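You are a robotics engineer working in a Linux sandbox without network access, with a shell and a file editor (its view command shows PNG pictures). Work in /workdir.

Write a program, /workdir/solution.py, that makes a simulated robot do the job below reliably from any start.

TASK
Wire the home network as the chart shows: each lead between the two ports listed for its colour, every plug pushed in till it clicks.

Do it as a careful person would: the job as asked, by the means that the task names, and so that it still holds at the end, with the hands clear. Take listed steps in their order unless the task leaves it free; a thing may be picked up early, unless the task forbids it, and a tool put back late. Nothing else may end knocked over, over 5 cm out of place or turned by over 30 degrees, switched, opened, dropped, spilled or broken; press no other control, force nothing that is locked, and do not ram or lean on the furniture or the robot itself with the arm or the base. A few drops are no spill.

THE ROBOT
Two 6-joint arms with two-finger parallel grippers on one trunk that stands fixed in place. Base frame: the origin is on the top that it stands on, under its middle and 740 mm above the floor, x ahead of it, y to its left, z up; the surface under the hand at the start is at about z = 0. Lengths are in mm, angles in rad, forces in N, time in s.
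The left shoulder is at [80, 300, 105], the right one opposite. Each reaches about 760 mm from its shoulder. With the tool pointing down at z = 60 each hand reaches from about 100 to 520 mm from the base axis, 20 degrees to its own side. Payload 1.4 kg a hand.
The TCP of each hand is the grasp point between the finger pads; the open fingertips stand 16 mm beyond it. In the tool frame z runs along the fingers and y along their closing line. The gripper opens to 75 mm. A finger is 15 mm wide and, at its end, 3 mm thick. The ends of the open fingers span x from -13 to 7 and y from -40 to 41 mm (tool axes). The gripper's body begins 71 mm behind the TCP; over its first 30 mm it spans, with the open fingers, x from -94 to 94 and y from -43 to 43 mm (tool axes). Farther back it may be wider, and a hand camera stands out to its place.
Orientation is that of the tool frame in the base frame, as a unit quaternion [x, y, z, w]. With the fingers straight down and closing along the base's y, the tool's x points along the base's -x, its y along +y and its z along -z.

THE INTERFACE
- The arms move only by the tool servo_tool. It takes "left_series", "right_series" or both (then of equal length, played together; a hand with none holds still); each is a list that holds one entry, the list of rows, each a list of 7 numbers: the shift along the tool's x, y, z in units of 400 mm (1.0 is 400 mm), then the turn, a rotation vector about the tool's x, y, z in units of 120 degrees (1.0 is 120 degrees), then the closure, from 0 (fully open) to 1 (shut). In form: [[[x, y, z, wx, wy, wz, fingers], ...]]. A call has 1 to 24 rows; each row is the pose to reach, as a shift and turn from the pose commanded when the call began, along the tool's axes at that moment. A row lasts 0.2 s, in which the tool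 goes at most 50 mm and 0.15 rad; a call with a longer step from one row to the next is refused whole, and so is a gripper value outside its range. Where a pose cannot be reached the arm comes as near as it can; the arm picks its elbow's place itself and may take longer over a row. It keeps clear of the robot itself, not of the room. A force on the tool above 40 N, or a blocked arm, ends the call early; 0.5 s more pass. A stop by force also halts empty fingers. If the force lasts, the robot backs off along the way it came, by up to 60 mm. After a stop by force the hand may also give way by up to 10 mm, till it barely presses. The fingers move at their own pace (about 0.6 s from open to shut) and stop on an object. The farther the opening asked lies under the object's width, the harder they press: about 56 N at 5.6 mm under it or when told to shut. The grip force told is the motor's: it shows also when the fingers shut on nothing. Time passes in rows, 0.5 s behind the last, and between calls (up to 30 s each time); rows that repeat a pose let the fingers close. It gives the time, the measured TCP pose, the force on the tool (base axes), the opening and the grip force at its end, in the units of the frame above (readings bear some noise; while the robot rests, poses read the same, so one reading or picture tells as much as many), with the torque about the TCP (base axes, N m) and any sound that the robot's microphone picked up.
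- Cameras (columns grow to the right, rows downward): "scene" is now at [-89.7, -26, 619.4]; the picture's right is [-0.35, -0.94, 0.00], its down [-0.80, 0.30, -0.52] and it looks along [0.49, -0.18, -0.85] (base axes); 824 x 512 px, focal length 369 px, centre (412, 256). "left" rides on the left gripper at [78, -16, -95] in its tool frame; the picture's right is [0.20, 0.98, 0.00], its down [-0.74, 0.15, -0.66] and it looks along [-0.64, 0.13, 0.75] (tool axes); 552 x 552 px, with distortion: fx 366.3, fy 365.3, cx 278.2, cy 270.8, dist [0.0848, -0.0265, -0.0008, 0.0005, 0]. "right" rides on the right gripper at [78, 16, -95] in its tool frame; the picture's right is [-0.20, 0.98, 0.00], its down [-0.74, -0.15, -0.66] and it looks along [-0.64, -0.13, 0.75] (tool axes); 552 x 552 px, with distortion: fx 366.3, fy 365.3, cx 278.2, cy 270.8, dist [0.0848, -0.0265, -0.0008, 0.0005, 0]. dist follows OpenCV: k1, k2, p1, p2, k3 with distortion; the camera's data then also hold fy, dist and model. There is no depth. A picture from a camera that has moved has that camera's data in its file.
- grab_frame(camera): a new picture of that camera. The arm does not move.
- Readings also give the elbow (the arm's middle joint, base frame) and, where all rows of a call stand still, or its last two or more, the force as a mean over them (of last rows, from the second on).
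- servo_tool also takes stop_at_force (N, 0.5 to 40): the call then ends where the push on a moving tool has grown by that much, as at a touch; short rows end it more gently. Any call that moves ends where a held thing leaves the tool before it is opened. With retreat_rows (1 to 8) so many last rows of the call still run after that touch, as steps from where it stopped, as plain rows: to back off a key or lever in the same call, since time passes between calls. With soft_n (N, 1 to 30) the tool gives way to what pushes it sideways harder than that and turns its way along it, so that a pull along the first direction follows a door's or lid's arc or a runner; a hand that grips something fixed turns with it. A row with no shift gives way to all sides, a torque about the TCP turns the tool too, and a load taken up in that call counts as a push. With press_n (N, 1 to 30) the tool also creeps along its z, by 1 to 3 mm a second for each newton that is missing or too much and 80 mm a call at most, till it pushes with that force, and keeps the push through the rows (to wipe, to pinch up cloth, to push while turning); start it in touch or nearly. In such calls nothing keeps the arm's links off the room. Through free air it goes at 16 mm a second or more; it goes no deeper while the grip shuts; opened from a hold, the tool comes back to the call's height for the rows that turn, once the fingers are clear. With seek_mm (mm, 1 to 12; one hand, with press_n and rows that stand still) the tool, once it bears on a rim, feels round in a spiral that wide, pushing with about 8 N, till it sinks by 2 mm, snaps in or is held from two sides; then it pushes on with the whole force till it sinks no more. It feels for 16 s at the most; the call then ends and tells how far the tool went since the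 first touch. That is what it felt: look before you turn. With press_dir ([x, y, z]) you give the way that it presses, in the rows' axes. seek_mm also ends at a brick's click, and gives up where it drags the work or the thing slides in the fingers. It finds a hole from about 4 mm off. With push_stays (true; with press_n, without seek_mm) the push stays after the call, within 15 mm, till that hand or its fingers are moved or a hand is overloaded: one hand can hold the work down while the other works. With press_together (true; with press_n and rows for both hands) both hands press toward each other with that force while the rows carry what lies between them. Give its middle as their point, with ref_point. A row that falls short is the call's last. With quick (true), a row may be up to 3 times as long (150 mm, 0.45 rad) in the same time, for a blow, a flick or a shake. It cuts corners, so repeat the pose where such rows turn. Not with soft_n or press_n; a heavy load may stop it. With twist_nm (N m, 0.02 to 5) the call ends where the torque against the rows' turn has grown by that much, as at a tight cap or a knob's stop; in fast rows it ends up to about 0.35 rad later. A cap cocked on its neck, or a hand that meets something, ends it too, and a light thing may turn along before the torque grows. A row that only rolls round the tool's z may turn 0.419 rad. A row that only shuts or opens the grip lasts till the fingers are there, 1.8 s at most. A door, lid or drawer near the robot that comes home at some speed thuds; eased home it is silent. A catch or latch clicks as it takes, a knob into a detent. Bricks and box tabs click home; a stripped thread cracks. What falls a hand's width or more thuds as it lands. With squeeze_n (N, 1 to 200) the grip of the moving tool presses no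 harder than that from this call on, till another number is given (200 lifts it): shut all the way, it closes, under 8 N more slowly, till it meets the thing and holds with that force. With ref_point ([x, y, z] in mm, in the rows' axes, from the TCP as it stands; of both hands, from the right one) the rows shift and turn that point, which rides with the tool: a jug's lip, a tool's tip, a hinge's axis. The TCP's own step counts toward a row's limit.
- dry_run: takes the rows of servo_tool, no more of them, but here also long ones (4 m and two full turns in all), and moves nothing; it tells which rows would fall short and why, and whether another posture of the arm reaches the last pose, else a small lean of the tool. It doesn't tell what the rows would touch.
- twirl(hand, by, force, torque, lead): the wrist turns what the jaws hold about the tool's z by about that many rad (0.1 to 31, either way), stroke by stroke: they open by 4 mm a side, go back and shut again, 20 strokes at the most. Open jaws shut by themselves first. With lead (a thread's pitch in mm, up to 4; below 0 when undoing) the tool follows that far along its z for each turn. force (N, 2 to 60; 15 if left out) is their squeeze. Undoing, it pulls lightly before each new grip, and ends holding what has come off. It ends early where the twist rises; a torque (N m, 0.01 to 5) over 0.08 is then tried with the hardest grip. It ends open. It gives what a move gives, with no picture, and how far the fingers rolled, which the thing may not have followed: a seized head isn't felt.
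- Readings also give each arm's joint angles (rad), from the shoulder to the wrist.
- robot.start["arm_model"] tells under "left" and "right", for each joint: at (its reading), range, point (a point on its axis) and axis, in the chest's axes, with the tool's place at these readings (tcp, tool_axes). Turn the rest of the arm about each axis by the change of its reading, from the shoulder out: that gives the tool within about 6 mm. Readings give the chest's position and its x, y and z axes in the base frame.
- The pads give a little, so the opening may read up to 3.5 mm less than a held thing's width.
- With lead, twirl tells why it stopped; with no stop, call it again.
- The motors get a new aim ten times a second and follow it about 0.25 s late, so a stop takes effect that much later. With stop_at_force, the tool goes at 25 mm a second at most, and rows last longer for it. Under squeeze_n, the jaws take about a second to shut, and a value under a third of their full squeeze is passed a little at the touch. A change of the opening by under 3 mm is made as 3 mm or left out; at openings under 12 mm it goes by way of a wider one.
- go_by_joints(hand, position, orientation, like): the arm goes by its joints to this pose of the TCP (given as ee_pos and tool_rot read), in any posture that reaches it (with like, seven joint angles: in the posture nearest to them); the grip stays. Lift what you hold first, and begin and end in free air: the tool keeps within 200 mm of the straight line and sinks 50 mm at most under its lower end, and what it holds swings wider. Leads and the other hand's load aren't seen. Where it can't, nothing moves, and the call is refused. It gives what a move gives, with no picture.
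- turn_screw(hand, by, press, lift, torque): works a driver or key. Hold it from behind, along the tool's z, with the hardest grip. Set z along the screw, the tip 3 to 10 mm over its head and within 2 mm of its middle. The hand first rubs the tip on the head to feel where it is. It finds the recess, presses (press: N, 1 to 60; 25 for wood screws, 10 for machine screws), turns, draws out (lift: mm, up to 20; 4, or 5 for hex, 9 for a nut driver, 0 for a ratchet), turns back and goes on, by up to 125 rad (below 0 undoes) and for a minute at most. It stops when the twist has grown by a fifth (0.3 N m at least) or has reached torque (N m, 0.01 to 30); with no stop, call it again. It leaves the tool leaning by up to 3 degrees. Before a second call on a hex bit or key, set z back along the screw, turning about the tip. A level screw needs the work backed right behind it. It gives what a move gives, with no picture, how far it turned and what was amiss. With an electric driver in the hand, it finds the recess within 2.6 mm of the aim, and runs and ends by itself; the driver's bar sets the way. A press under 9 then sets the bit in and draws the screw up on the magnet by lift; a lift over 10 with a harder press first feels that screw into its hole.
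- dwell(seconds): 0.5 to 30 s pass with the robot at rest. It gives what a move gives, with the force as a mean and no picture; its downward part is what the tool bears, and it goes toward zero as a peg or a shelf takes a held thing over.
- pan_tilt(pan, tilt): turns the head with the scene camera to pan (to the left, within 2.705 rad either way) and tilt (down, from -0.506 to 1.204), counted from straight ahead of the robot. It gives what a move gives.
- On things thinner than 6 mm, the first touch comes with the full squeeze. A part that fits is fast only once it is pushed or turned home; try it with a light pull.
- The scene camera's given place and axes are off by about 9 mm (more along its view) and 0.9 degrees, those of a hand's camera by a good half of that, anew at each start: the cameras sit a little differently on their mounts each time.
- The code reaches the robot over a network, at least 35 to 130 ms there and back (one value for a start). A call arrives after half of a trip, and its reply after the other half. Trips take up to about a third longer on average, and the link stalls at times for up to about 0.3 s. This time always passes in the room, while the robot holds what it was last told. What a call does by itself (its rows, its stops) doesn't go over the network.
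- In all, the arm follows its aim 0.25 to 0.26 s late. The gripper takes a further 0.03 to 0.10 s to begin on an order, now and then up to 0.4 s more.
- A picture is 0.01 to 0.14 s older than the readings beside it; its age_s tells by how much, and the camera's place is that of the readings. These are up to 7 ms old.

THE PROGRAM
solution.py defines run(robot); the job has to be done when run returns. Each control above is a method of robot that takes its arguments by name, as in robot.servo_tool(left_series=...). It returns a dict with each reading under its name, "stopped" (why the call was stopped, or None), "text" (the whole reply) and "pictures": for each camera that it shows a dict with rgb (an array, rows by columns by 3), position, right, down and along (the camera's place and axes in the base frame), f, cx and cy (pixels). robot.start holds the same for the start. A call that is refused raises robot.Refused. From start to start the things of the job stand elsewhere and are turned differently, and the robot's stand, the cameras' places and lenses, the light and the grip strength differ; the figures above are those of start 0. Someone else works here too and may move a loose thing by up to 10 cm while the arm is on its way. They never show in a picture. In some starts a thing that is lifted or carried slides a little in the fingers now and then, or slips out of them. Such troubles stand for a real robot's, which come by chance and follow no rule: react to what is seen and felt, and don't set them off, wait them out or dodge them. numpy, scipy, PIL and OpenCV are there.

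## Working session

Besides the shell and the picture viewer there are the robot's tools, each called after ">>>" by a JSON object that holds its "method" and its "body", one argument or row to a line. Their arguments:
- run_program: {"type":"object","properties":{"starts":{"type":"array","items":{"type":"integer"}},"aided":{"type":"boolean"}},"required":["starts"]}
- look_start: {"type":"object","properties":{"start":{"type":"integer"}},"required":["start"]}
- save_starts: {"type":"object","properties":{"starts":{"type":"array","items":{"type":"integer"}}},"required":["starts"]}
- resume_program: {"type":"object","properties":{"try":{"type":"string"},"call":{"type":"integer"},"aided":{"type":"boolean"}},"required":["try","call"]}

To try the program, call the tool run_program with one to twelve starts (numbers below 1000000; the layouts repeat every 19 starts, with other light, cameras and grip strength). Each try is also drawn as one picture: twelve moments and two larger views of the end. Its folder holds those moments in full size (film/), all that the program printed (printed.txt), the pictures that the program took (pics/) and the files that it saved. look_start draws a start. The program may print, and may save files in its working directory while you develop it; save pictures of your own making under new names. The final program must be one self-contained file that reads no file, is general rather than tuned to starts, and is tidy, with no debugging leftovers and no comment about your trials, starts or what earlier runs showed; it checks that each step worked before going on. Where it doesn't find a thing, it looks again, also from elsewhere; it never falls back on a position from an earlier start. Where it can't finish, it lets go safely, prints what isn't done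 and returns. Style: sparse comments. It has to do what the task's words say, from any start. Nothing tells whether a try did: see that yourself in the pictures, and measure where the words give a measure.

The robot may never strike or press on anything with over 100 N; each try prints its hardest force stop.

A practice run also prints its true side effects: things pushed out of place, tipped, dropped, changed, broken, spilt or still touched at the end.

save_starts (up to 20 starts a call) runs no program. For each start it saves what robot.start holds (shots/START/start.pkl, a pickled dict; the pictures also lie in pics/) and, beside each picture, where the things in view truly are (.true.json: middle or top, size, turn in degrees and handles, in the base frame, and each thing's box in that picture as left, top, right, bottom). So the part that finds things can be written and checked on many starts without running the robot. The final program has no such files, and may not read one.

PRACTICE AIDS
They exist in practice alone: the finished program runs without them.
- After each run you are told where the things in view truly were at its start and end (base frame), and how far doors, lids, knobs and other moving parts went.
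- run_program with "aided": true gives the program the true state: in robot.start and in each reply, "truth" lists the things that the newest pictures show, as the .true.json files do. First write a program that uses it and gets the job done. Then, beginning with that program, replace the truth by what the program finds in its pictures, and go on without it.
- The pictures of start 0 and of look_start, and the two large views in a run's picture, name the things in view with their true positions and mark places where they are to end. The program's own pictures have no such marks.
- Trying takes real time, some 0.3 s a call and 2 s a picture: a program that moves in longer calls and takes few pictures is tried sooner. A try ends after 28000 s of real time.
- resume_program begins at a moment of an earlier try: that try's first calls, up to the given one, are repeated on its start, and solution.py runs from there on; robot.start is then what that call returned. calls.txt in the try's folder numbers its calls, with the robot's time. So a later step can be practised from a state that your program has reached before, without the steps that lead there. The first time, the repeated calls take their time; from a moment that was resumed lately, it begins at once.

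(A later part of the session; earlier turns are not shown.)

```bash
cd /workdir && wc -l src/* && cat src/h_task.py
```

```text
   151 src/a_geom.py
   210 src/b_edges.py
    76 src/c_fingers.py
   339 src/d_plugs.py
    77 src/e_cords.py
    43 src/e_kin.py
   256 src/f_arm.py
   560 src/g_hand.py
   593 src/h_task.py
  2305 total


# ---------------------------------------------------------------- the job

LEFT, RIGHT = 0, 1
# The leads in their order, each with the end that goes first and how many of its ends must be in before the next.
STEPS = [("purple", LEFT, 2), ("green", RIGHT, 2), ("pink", LEFT, 2), ("teal", LEFT, 1), ("black", RIGHT, 2),
         ("teal", LEFT, 2), ("blue", RIGHT, 2), ("orange", RIGHT, 2), ("red", LEFT, 2), ("yellow", LEFT, 2)]
# Where a lead's plugs can wait: clear of the leads that come before it, and of those that the second end would fall on.
WAITING = {"purple": (-110, -175), "green": (-190, -90), "pink": (-150, -275), "teal": (-130, -440), "black": (-110, -365),
           "blue": (-185, 30), "orange": (-165, 110), "red": (-100, 240), "yellow": (-110, 130)}
FIRST_LOOKS = {
    "left": [(-110, 250, 90, 0, 10), (-70, 180, 70, 12, 28), (-150, 140, 110, -10, 6), (-120, 30, 90, 5, 20)],
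    "right": [(-150, -400, 110, -5, 0), (-70, -330, 70, -12, 28), (-110, -260, 90, 0, 10), (-140, -140, 100, 10, 14)],
}
TABLE = (-330, 0, -520, 380)
CARRY, HIGH = 85.0, 170.0
SURE = 0.5
TIME_ALLOWED = 24000
# What the robot hides of the table: its fingers, in the tool frame, and its posts and their plates.
FINGERS = np.vstack([corners(np.array(box)) for box in ([(-25, -46, 0), (12, 46, 22)], [(-70, -70, -71), (15, 70, -60)])])
POSTS = [corners(np.array(box) * (1, side, 1)) for side in (-1, 1)
         for box in ([(-40, 0, 0), (45, 50, 60)], [(-40, 185, 0), (85, 415, 15)], [(-30, 250, 0), (115, 350, 150)])]


def cord_length(colour):
    return 270.0 if colour in ("red", "yellow", "black") else 350.0


def inward(colour, port):
    """Positive if the lead's other port is to the left of this one."""
    return 1 if port == CHART[colour][RIGHT] else -1


def off_bow(colour, points):
    """How far these points lie outside the bow that the lead makes once it is plugged in."""
    left, right = (PORTS[port] for port in CHART[colour])
    half = (left - right) / 2
    depth = 44 + cord_length(colour) / 2 - 0.0045 * half ** 2

    def spread(back):
        return half * (1 - ramp(back, 40, depth) ** 2) ** 0.7

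    back, aside = -points[..., :1], np.abs(points[..., 1:2] - (left + right) / 2)
    curve = depth * np.sin(np.linspace(0, np.pi / 2, 32))
    gap = np.hypot(back - curve, aside - spread(curve)).min(-1)
    return np.where((aside < spread(back))[..., 0], -gap, gap)


class Sighting:
    def __init__(self, score, plug, fresh=False):
        self.score, self.plug, self.fresh = score, plug, fresh
        self.middle = middle_of(plug)


class Job:
    def __init__(self, robot):
        self.robot, self.plugged, self.loose = robot, {}, {colour: [] for colour in CHART}
        self.first = {colour: first for colour, first, _ in STEPS}
        self.laid, self.deadline = {colour: [] for colour in CHART}, time.monotonic() + TIME_ALLOWED
        self.mishap = self.tried_port = self.scene = self.maps = self.black_cord = self.located = None
        self.failures, self.rebuffs, self.searches, self.fetches = (dict.fromkeys(CHART, 0) for _ in range(4))
        robot.pan_tilt(pan=0.0, tilt=0.95)
        view = View(robot.grab_frame(camera="scene")["pictures"]["scene"])
        guesses = [turn(a * DEG) @ shift(-x, -60) @ view.told for a in (-4, -2, 0, 2, 4) for x in range(370, 551, 20)]
        self.head = find_row(view, guesses, (160, 15), 12)[0]
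        rough = self.head @ inv(view.told)
        self.base = shift(rough[0, 3] + rough[2, 3], rough[1, 3]) @ turn(angles(rough)[0])
        self.hands = [Hand(robot, side, self.base, self.plugged) for side in ("left", "right")]
        first_views = []
        for hand in self.hands:
            for back, up in (0, 0), (-25, 25), (20, 10):
                hand.forget()
                views, agreement = hand.calibrate(np.add(FIRST_LOOKS[hand.side], (back, 0, up, 0, 0)))
                if agreement > 0.64:
                    break
            first_views += views
            hand.withdraw()
        self.overview()
        for view in first_views:
            self.note_plugs(view)

    def open_ports(self, colour):
        return [port for port in CHART[colour] if port not in self.plugged]

    def bows(self):
        return [colour for colour in CHART if not self.open_ports(colour)]

    def likely(self, colour):
        return [seen for seen in self.loose[colour] if seen.score > 0.22][:len(self.open_ports(colour))]

    def use(self, hand):
        for other in self.hands:
            if other is not hand:
                other.withdraw()
        return hand

    def hands_for(self, y):
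        return self.hands if y > self.base[1, 3] else self.hands[::-1]

    def from_black(self, plug):
        return np.linalg.norm(self.black_cord - middle_of(plug), axis=1).min()

    def pick(self, hand, colour, plug, hold):
        self.scene = self.located = None
        self.use(hand).pick(colour, plug, hold, self.from_black(plug) < 70)

    def plugs_in(self, view, colour, area, thorough):
        """Black plugs show poorly from afar and shadows look like them, so they are sought by their cord."""
        if colour != "black":
            return find_plugs(view, colour, area, thorough)
        if not view.on_hand:
            return [(0.35, plug) for plug in self.ends(colour, self.black_cord)]
        return [(score * (1 if self.from_black(plug) < 30 else 0.4), plug)
                for score, plug in find_plugs(view, colour, area, thorough)]

    def note_plugs(self, view, sought=None):
        """Brings the places of the loose plugs up to date."""
        x, y, _ = view.T[:3, 3]
        area = (max(x + 15, TABLE[0]), x + 270, max(y - 170, TABLE[2]), min(y + 170, TABLE[3])) if view.on_hand else TABLE
        for colour in CHART:
            if not self.open_ports(colour):
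                continue
            found = [Sighting(score, plug, view.on_hand) for score, plug in self.plugs_in(view, colour, area, colour == sought)]
            for old in self.loose[colour]:
                spots = carry(old.plug, [(0, 0, 0), (-20, -8, 0), (-20, 8, 0), (-45, 0, 0)])
                same = [new for new in found if np.linalg.norm(new.middle - old.middle) < 12]
                if colour == "black" and not view.on_hand:
                    old.score *= 0.9 if self.from_black(old.plug) < 15 else 0.2
                elif view.shows(view.project(spots)).all() and not same:
                    old.score *= 0.6 if not view.on_hand else 0.3 if np.hypot(*spots[0, :2] - (x, y)) < 240 else 0.9
                if not same or old.score > same[0].score and (old.fresh or not view.on_hand):
                    found = [new for new in found if new not in same] + [old]
            self.loose[colour] = sorted((seen for seen in found if seen.score > 0.12), key=lambda seen: -seen.score)[:4]

    def overview(self):
        """Looks at the whole table, unless nothing has been touched since the last time."""
        if self.scene:
            return
        for hand in self.hands:
            hand.withdraw()
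        self.scene = view = View(self.robot.grab_frame(camera="scene")["pictures"]["scene"])
        view.T = self.head
        balance(view)
        self.maps = lead_maps(view, GRID)
        for hand in self.hands:
            view.hide(carry(inv(view.T) @ hand.tool(), FINGERS))
        clear = view.hidden.copy()
        for post in POSTS:
            view.hide(carry(inv(view.told), post))
        self.maps["black"] *= view.shows(view.project(GRID))
        self.black_cord, view.hidden = self.cord("black"), clear
        for port, colour in self.plugged.items():
            hide_plug(view, colour, seat(port, shape_of(colour).nose[0]))
        self.note_plugs(view)

    def cord(self, colour, plug=None):
        """The line of a lead, from behind this plug or else from the end that is plugged in, if one is."""
        if plug is None and len(self.open_ports(colour)) == 2:
            return trace_loose(self.maps, colour, 2 * leg_length(colour) + 15)
        leeway = 12 if plug is None else 4
        if plug is None:
            plug = seat(next(port for port in CHART[colour] if port in self.plugged), 17)
        starts = [(*carry(plug, (-45, y, 0))[:2], heading(plug) + np.pi) for y in range(-leeway, leeway + 1, 2)]
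        return trace(self.maps, colour, np.array(starts), 2 * leg_length(colour) - 45)

    def ends(self, colour, line):
        """The loose plugs, as the line of their lead suggests them."""
        parts = [line, line[::-1]][:len(self.open_ports(colour)) * (len(line) > 25)]
        return [lying(colour, *part[-1, :2], np.arctan2(*(part[-2] - part[-9])[1::-1])) for part in parts]

    def look_at(self, x, y, z=90, yaw=0.0, sought=None):
        hand = self.use(self.hands_for(y)[0])
        hand.opening = 70
        hand.travel(hand.within_reach(x - 35 * np.cos(yaw), y - 35 * np.sin(yaw), z, yaw), pace=40, rest=3)
        view = hand.look()
        self.note_plugs(view, sought)
        return view

    def places_to_look(self, colour):
        def unsure(z):
            return [(*seen.middle[:2], z) for seen in self.loose[colour] if not (seen.fresh and seen.score > SURE)][:2]

        for z in (90, 110):
            self.overview()
            ends = [middle_of(plug) for plug in self.ends(colour, self.cord(colour))]
            middles = ends if len(ends) == 1 else [seen.middle for seen in self.likely(colour)] or ends
            if middles:
                yield *np.mean(middles, 0)[:2], z
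            yield from unsure(z)
            yield from [(x, y, z) for x, y, _ in ends if np.hypot(*np.mean(middles, 0)[:2] - (x, y)) > 60]
            self.scene = None
        near = np.mean(middles, 0)[1] if middles else PORTS[self.open_ports(colour)[0]]
        yield from sorted([(x, y, 130) for x in (-90, -220) for y in range(-440, 321, 150)],
                          key=lambda place: abs(place[1] - near))[:2 + 5 * self.searches[colour]]
        yield from unsure(80)

    def locate(self, colour):
        """The loose plugs of a lead, freshly seen, from left to right."""
        if self.located != colour:
            self.search(colour)
        plugs = [seen.plug for seen in self.likely(colour) if seen.fresh]
        self.searches[colour] = 0 if plugs else self.searches[colour] + 1
        across = sum(T[:3, 1] for T in plugs) + np.eye(3)[1]
        return sorted(plugs, key=lambda T: -middle_of(T) @ across)

    def search(self, colour):
        for seen in self.loose[colour]:
            seen.score, seen.fresh = min(seen.score, 0.45), False
        for k, place in enumerate(self.places_to_look(colour)):
            yaw = (0, 20, -20)[(k // 2 + self.searches[colour]) % 3] * DEG
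            with suppress(Mishap):
                self.look_at(*place, yaw, colour if k or self.searches[colour] else None)
            if sum(seen.fresh and seen.score > SURE for seen in self.loose[colour]) >= len(self.open_ports(colour)):
                break
        self.located = colour

    def crossed(self, colour, left, right):
        """Whether the legs of a lead cross, so that the plug on the left belongs on the right."""
        if wrap(heading(left) - heading(right)) < 12 * DEG:
            return False
        self.overview()
        line = self.cord(colour, left)
        ways = np.unwrap(np.arctan2(*np.diff(line, axis=0).T[1::-1]))
        return len(line) > 35 and np.linalg.norm(line[-4] - middle_of(right)) < 30 and ways[-1] - ways[0] < -2

    def expect(self, colour, *plugs):
        """Notes where the loose plugs of a lead should now be."""
        self.loose[colour] = [Sighting(0.45, plug) for plug in plugs if plug is not None]

    def other_leads(self, colour):
        return np.float32(np.max([self.maps[other] for other in CHART if other != colour], 0) > 0.5)

    def crowding(self, colour, mate, ahead):
        """How much lies on each cell of the table, or will once the leads ahead are in."""
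        taken = self.other_leads(colour) + (GRID[..., 0] > -6)
        others = [seen.plug for other in CHART if other != colour for seen in self.likely(other)]
        for plug in others + [mate] * (mate is not None):
            along, aside, _ = np.moveaxis(carry(inv(level(plug)), GRID), -1, 0)
            taken += 2 * (np.hypot(along + 22, aside) < 16) + 0.5 * (np.abs(along + 85) < 50) * (np.abs(aside) < 4)
        for other in set(ahead) | set(self.bows()):
            gap = off_bow(other, GRID)
            taken += 5 * (gap < 8) + 0.06 * ramp(gap, 45, 8)
        return taken

    def spots(self, colour, wishes, mate, ahead=(), beside=0.0):
        """Places to lay a plug, the best first: near a wish and clear of other leads. Beside leaves room to its left."""
        x, y, _ = np.moveaxis(GRID, -1, 0)
        taken = self.crowding(colour, None if beside else mate, ahead)
        stale = sum(30 * (np.hypot(x - T[0, 3], y - T[1, 3]) < 22) for T in self.laid[colour][-3:])
        allowed = (x >= -270) & (x <= -30) & (y >= -490) & (y <= 340) & (x % 4 == 0) & (y % 4 == 0)
        options = []
        for k, wish in enumerate(wishes):
            around = np.moveaxis(np.mgrid[-80:81:2, -80:81:2, 0:1][..., 0], 0, -1) @ wish[:3, :3]
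            footprint = (np.abs(around[..., 0] + 24) < 27) & (np.abs(around[..., 1] - beside / 2) < 16 + abs(beside) / 2)
            cost = 2 * cv2.filter2D(taken, -1, np.float32(footprint)) + np.hypot(x - wish[0, 3], y - wish[1, 3]) + stale + 6 * k
            if mate is not None and not beside:
                cost += 3 * np.maximum(25 - (y - mate[1, 3]) * np.sign(wish[1, 3] - mate[1, 3]), 0)
            slack = allowed.copy()
            for port in set(CHART[colour]) & set(self.plugged):
                slack &= np.linalg.norm(GRID - 110 * wish[:3, 0] - (-40, PORTS[port], 0), axis=-1) < cord_length(colour) - 100
            options += zip(cost[slack], x[slack], y[slack], [heading(wish)] * slack.sum())
        best = {}
        for _, x, y, yaw in sorted(options):
            best.setdefault((x // 20, y // 20, yaw), (x, y, yaw))
        return [lying(colour, *option) for option in list(best.values())[:120]]

    def wishes(self, colour, plug, mate, ahead):
        """Where a plug would lie best, and how far to its left its mate will follow it."""
        if len(self.open_ports(colour)) == 1:
            port = next(port for port in CHART[colour] if port in self.plugged)
            side = np.sign(heading(plug)) if 45 < abs(heading(plug)) / DEG < 135 else inward(colour, port)
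            bend = lying(colour, 5 - leg_length(colour), PORTS[port] + 30 * side)
            return [bend @ turn(side * a * DEG) @ shift(leg_length(colour) - 15) for a in (85, 100, 70, 55, 115, 40)], 0.0
        side = 0.0 if mate is None else np.sign(middle_of(plug)[1] - middle_of(mate)[1])
        place = lying(colour, *WAITING[colour])
< truncated lines 288-319 >
...o the open by its cord."""
        self.overview()
        self.fetches[colour] += 1
        anchored = len(self.open_ports(colour)) == 1
        # Where the legs touch, a line may jump from one to the other, so each end of the lead takes a turn as its start.
        if plug is not None and (self.fetches[colour] % 2 or not anchored):
            line, beyond = self.cord(colour, plug)[::-1], 45
        elif anchored:
            line = self.cord(colour)
            beyond = 2 * leg_length(colour) - 45 - STEP * len(line)
        else:
            line, beyond = self.cord(colour)[::(-1) ** self.fetches[colour]], 5
        reach = beyond + STEP * np.arange(len(line))[::-1]
        cost = (60 * on_grid(cv2.blur(self.other_leads(colour), (9, 9)), line) + 0.08 * reach
                + 12 * ramp(line[:, 0], -110, -50) + 3 * np.cos(reach / 8 + 2 * self.fetches[colour]))
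        for k in np.argsort(cost):
            if not (2 <= k < len(line) - 2 and 60 < reach[k] < leg_length(colour) - 30 and line[k, 0] < -65):
                continue
            way = np.arctan2(*(line[k + 2] - line[k - 2])[1::-1])
            for hand, yaw in [(hand, way + a) for hand in self.hands_for(line[k, 1]) for a in (0, np.pi)]:
                if all(hand.reaches(hand_pose((*line[k, :2], z), yaw)) for z in (16, CRUISE)):
                    self.scene = self.located = None
                    self.use(hand).pinch(colour, line[k - 2:k + 3], yaw, reach[k])
                    return self.set_down(hand, self.targets(hand, mate, ahead), mate)
        raise Cramped("the cord is out of reach")

    def targets(self, hand, mate, ahead=()):
        """Places for the plug that this hand holds."""
        return self.spots(hand.colour, self.wishes(hand.colour, hand.tool() @ hand.held, mate, ahead)[0], mate, ahead)

    def on_leash(self, colour, plug, grip):
        """This pose, or one nearer to the lead's port if it would draw the cord taut. The hand is so far behind the nose."""
        for port in set(CHART[colour]) & set(self.plugged):
            way = carry(plug, (-grip - 15, 0, 0)) - (-50, PORTS[port], PORT_Z)
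            plug = shift(*-max(np.linalg.norm(way) + grip - cord_length(colour), 0) * unit(way)) @ plug
        return plug

    def set_down(self, hand, targets, mate, beside=0.0):
        colour, here = hand.colour, hand.tool() @ hand.held
        target = next((T for T in targets if hand.can_lay(T) and self.fit_for(colour, T)), None)
        if target is None:
            unturned = lying(colour, min(here[0, 3], -90), here[1, 3], heading(here))
            partly = [shift(*T[:3, 3]) @ turn(heading(here) + share * wrap(heading(T) - heading(here)))
                      for share in (0.7, 0.4, 0) for T in targets[:12]]
            target = next((T for T in partly if hand.can_lay(T)), unturned)
        self.expect(colour, target, target @ shift(0, beside) if beside else mate)
        self.laid[colour].append(target)
        # A plug that hangs by its cord is lifted clear, and the cord is laid out behind it.
        slack = max(np.linalg.norm(hand.held[:3, 3]) - 45, 0)
        route = [shift(*-0.3 * slack * here[:2, 0]) @ raised(level(here), CARRY + 0.3 * slack)]
        if beside:
            route += [raised(shift(*here[:3, 3]), CARRY + 20)] + [shift(-d, 0, 60) @ target for d in (20, 35)]
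        route += [target @ shift(0.5 * slack, 0, 55 + 0.6 * slack), target @ shift(0.15 * slack, 0, 50)]
        hand.bring(*(self.on_leash(colour, plug, slack + 45) for plug in route))
        hand.lay(target)

    def blocks(self, colour, middle, other):
        """Whether a plug that lies here is in the way of another lead."""
        case = (colour, len(self.open_ports(colour)), other)
        behind_plugs = min([seen.middle[0] - 55 for seen in self.likely(other)] + [-140])
        return (off_bow(other, middle) < 14 + 12 * ramp(middle[0], -50, -130)
                or case == ("yellow", 2, "red") and middle[1] > PORTS["firewall LAN"]
                or case == ("teal", 1, "black") and middle[0] > behind_plugs)

    def in_the_way(self, colour, other):
        return [seen.plug for seen in self.likely(colour) if self.blocks(colour, seen.middle, other)]

    def clear(self, step):
        """Moves the plugs of later leads out from where this lead will lie."""
        colour = STEPS[step][0]
        later = [name for name, _, ends in STEPS[step:] if ends == 2]
        tries = dict.fromkeys(CHART, 0)
        self.overview()
        while True:
            waiting = [other for other in CHART if other != colour and tries[other] < 3 and self.in_the_way(other, colour)]
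            if not waiting or time.monotonic() > self.deadline:
                return
            other = self.located if self.located in waiting and not self.mishap else min(waiting, key=tries.get)
            tries[other] += 1
            with self.attempt(other):
                plugs = self.locate(other)
                blocking = [T for T in plugs if any(T is block for block in self.in_the_way(other, colour))]
                if blocking:
                    # The plug on the side that the lead is to go to, or that the noses point to, moves away from its mate.
                    leftward = WAITING[other][1] - blocking[-1][1, 3] - 20
                    leftward = leftward if abs(leftward) > 70 else heading(blocking[0])
                    plug = blocking[(int(tries[other]) + (leftward > 0)) % len(blocking)]
                    ahead = later[:(later + [other]).index(other)]
                    self.move_plug(other, plug, next((T for T in plugs if T is not plug), None), ahead)
                    tries[other] += 0.5
                    self.locate(other)

    @contextmanager
    def attempt(self, colour):
        """Where a step fails, or a picture makes no sense, the hands put down what they hold."""
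        self.mishap = None
        try:
            yield
        except (Mishap, ValueError, IndexError) as mishap:
            self.failures[colour] += 1
            self.rebuffs[colour] += isinstance(mishap, Unseated)
            self.mishap, self.scene, self.located = mishap, None, None
            for hand in self.hands:
                if hand.held is not None:
                    self.put_down(hand)

    def put_down(self, hand):
        colour = hand.colour
        with suppress(Mishap):
            hand.back_out()
            others = [seen.plug for seen in self.loose[colour]] if len(self.open_ports(colour)) == 2 else []
            mate = others[-1] if others else None
            self.set_down(hand, self.targets(hand, mate), mate)
        if hand.held is not None:
            with suppress(Mishap):
                here = hand.tool() @ hand.held
                hand.lay(lying(colour, min(here[0, 3], -60), here[1, 3], heading(here)))
        if hand.held is not None:
            with suppress(Mishap):
                hand.let_go(hand.width + 10)

    def station(self, hand, helper):
        """A pose in the air for the plug that one hand holds, with its nose toward the other hand."""
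        colour, tail = hand.colour, (-120, 0, 0)
        here = carry(level(hand.tool() @ hand.held), tail)
        anchors = [(-100, PORTS[port], PORT_Z) for port in CHART[colour] if port in self.plugged]

        def cost(plug):
            taut = sum(max(np.linalg.norm(carry(plug, tail) - anchor) + 170 - cord_length(colour), 0) for anchor in anchors)
            return np.linalg.norm(carry(plug, tail) - here) + 60 * abs(heading(plug)) + 4 * taut

        trials = [shift(x, y, 110) @ turn(-share * helper.quarter(), -30 * DEG)
                  for x in (-115, -150, -185) for y in range(-330, 171, 25) for share in (0.7, 0.85, 1, 1.15)]
        for plug in sorted(trials, key=cost):
            holds = hand.holding(plug), plug @ grasp_pose(colour, shift(-25))
            if all(hand.reaches(tool, 0.15) for tool in holds) and helper.can_help(plug) and hand.allowed(*holds):
                return plug
        raise Mishap("no place where the hands can meet")

    def turn_over(self, hand, flip):
        """With the other hand's help, gets the held plug upright and into a firm hold."""
        helper = next(other for other in self.hands if other is not hand)
        station, quarter = self.station(hand, helper), helper.quarter()

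        def spin(*strokes):
            for start, end in strokes:
                helper.spin(hand, gap, start, end)
            hand.study(station)

        hand.go(hand.holding(station), pace=22)
        with helper.helping(hand) as gap:
            if hand.on_side() or not hand.firm():
                spin((0, quarter * hand.on_side()))
                flip = hand.inverted()
            if flip:
                before = np.mean(hand.latch)
                spin((quarter, 0), (quarter, 0))
                if hand.inverted() and np.mean(hand.latch) < before:
                    spin((0, quarter), (0, quarter))
        self.rebuffs[hand.colour] = 0

    def take(self, colour, plug, mate, port):
        """Gets a plug upright into the firm hold of a hand that reaches the port. Gives that hand."""
        ways = [(hand, hold) for hand, hold in self.ways(colour, plug, FIRM + LIGHT[:3], (plug[1, 3] + 2 * PORTS[port]) / 3)
                if hand.reaches(grasp_pose(colour, seat(port, 15)))]
        if not ways:
            raise Cramped("the plug is out of reach")
        hand, hold = ways[0]
        self.pick(hand, colour, plug, hold)
        self.expect(colour, mate)
        if not hand.firm():
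            target = next((T for T in self.targets(hand, mate) if hand.takes(colour, T, along=-8) and hand.can_lay(T)), None)
            if target is not None:
                hand.bring(raised(level(plug), 60), raised(target, 60))
                hand.lean_back(target)
        above = raised(level(hand.tool() @ hand.held), CARRY)
        hand.bring(above)
        if shape_of(colour) is NETWORK and min(hand.latch) < 1 and not hand.on_side():
            hand.study(above)
        # A plug that keeps failing to go in may be the wrong way up, which a USB plug does not show.
        flip = hand.inverted() or self.rebuffs[colour] > (1 if shape_of(colour) is USB else 3)
        if flip or hand.on_side() or not hand.firm():
            self.turn_over(hand, flip)
        return hand

    def plug_end(self, colour, setbacks):
        """Plugs in one end of a lead, or lays a plug so that this can be done."""
        plugs, ports = self.locate(colour), self.open_ports(colour)
        if not plugs:
            return self.fetch(colour, None, None)
        if len(plugs) == 2 and self.crossed(colour, *plugs):
            plugs.reverse()
        end = self.first[colour] % len(ports)
        plug, port = plugs[min(end, len(plugs) - 1)], ports[end]
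        mate = next((T for T in plugs if T is not plug), None)
        if len(ports) == 2 and setbacks % 5 < 2:
            for this, other in (plug, mate), (mate, plug):
                if this is not None and any(off_bow(bow, middle_of(this)) < -5 for bow in self.bows()):
                    with suppress(Cramped):
                        return self.fetch(colour, this, other)
        if setbacks % 5 in (2, 4):
            return (self.move_plug if setbacks % 5 == 2 else self.fetch)(colour, plug, mate)
        try:
            hand = self.take(colour, plug, mate, port)
        except Cramped:
            return self.move_plug(colour, plug, mate)
        plug, route = level(hand.tool() @ hand.held), []
        if mate is not None and abs(mate[1, 3] - plug[1, 3]) < 100:
            # Lifted high, the lead passes over its neighbours rather than sweeping them along.
            way = PORTS[port] - plug[1, 3]
            height = HIGH if abs(way) > 140 else CARRY
            route = [raised(plug, height), shift(min(plug[0, 3], -30), plug[1, 3] + np.clip(way, -120, 120), height)]
        hand.bring(*route, shift(-30, PORTS[port], 72))
        self.tried_port = port
        return hand.plug_in(port)

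    def port_view(self, port, aside=25, z=85):
        view = self.look_at(0, PORTS[port] + aside, z)
        view.hidden = view.behind_hand
        return view

    def inspect(self, ports):
        """Looks at these ports. Notes which are empty, and pushes home a plug that is only part way in."""
        view = None
        for port in sorted(ports, key=PORTS.get):
            colour = next(colour for colour in CHART if port in CHART[colour])
            with self.attempt(colour):
                if view is None or abs(view.T[1, 3] - PORTS[port]) > 50:
                    view = self.port_view(port)
                short = shortfall(view, colour, port)
                for place in (-10, 75), (45, 75), (15, 105):
                    if port in self.plugged and short > 3.5:
                        short = min(short, shortfall(self.port_view(port, *place), colour, port))
                if short == np.inf:
                    self.plugged.pop(port, None)
                elif short > 3.5 or port not in self.plugged:
                    self.mend(port, colour)

    def mend(self, port, colour):
        grasp = grasp_pose(colour, seat(port, 8), (44 * DEG, 0.0))
        hand = self.use(max(self.hands_for(PORTS[port]), key=lambda hand: hand.reaches(grasp)))
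        hand.opening, hand.clicked = 25, False
        hand.travel(shift(0, 0, 30) @ grasp)
        hand.finish(port, colour)

    def wire(self, colour, ends):
        setbacks = 0
        for _ in range(16):
            missing = len(self.open_ports(colour))
            if 2 - missing >= ends or self.searches[colour] > 2 or time.monotonic() > self.deadline:
                break
            self.tried_port = None
            with self.attempt(colour):
                self.plug_end(colour, setbacks)
            if self.mishap and self.tried_port:
                self.inspect([self.tried_port])
            setbacks = 0 if self.tried_port else setbacks + 1
            if setbacks % 5 == 3:
                self.first[colour] = 1 - self.first[colour]
        self.searches[colour] = 0

    def run(self):
        for _ in range(3):
            for step, (colour, _, ends) in enumerate(STEPS):
                if ends == 2 and self.open_ports(colour):
                    with self.attempt(colour):
                        self.clear(step)
                self.wire(colour, ends)
                if ends == 1:
                    with self.attempt(colour):
                        self.overview()
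                    if not self.in_the_way(STEPS[step + 1][0], colour):
                        self.wire(colour, 2)
            self.inspect(list(self.plugged))
            if len(self.bows()) == len(CHART):
                break
        for hand in self.hands:
            with suppress(Mishap):
                hand.withdraw()
        for colour in CHART:
            for port in self.open_ports(colour):
                print(f"Not done: the {colour} lead is not in {port}.")


def run(robot):
    Job(robot).run()
```

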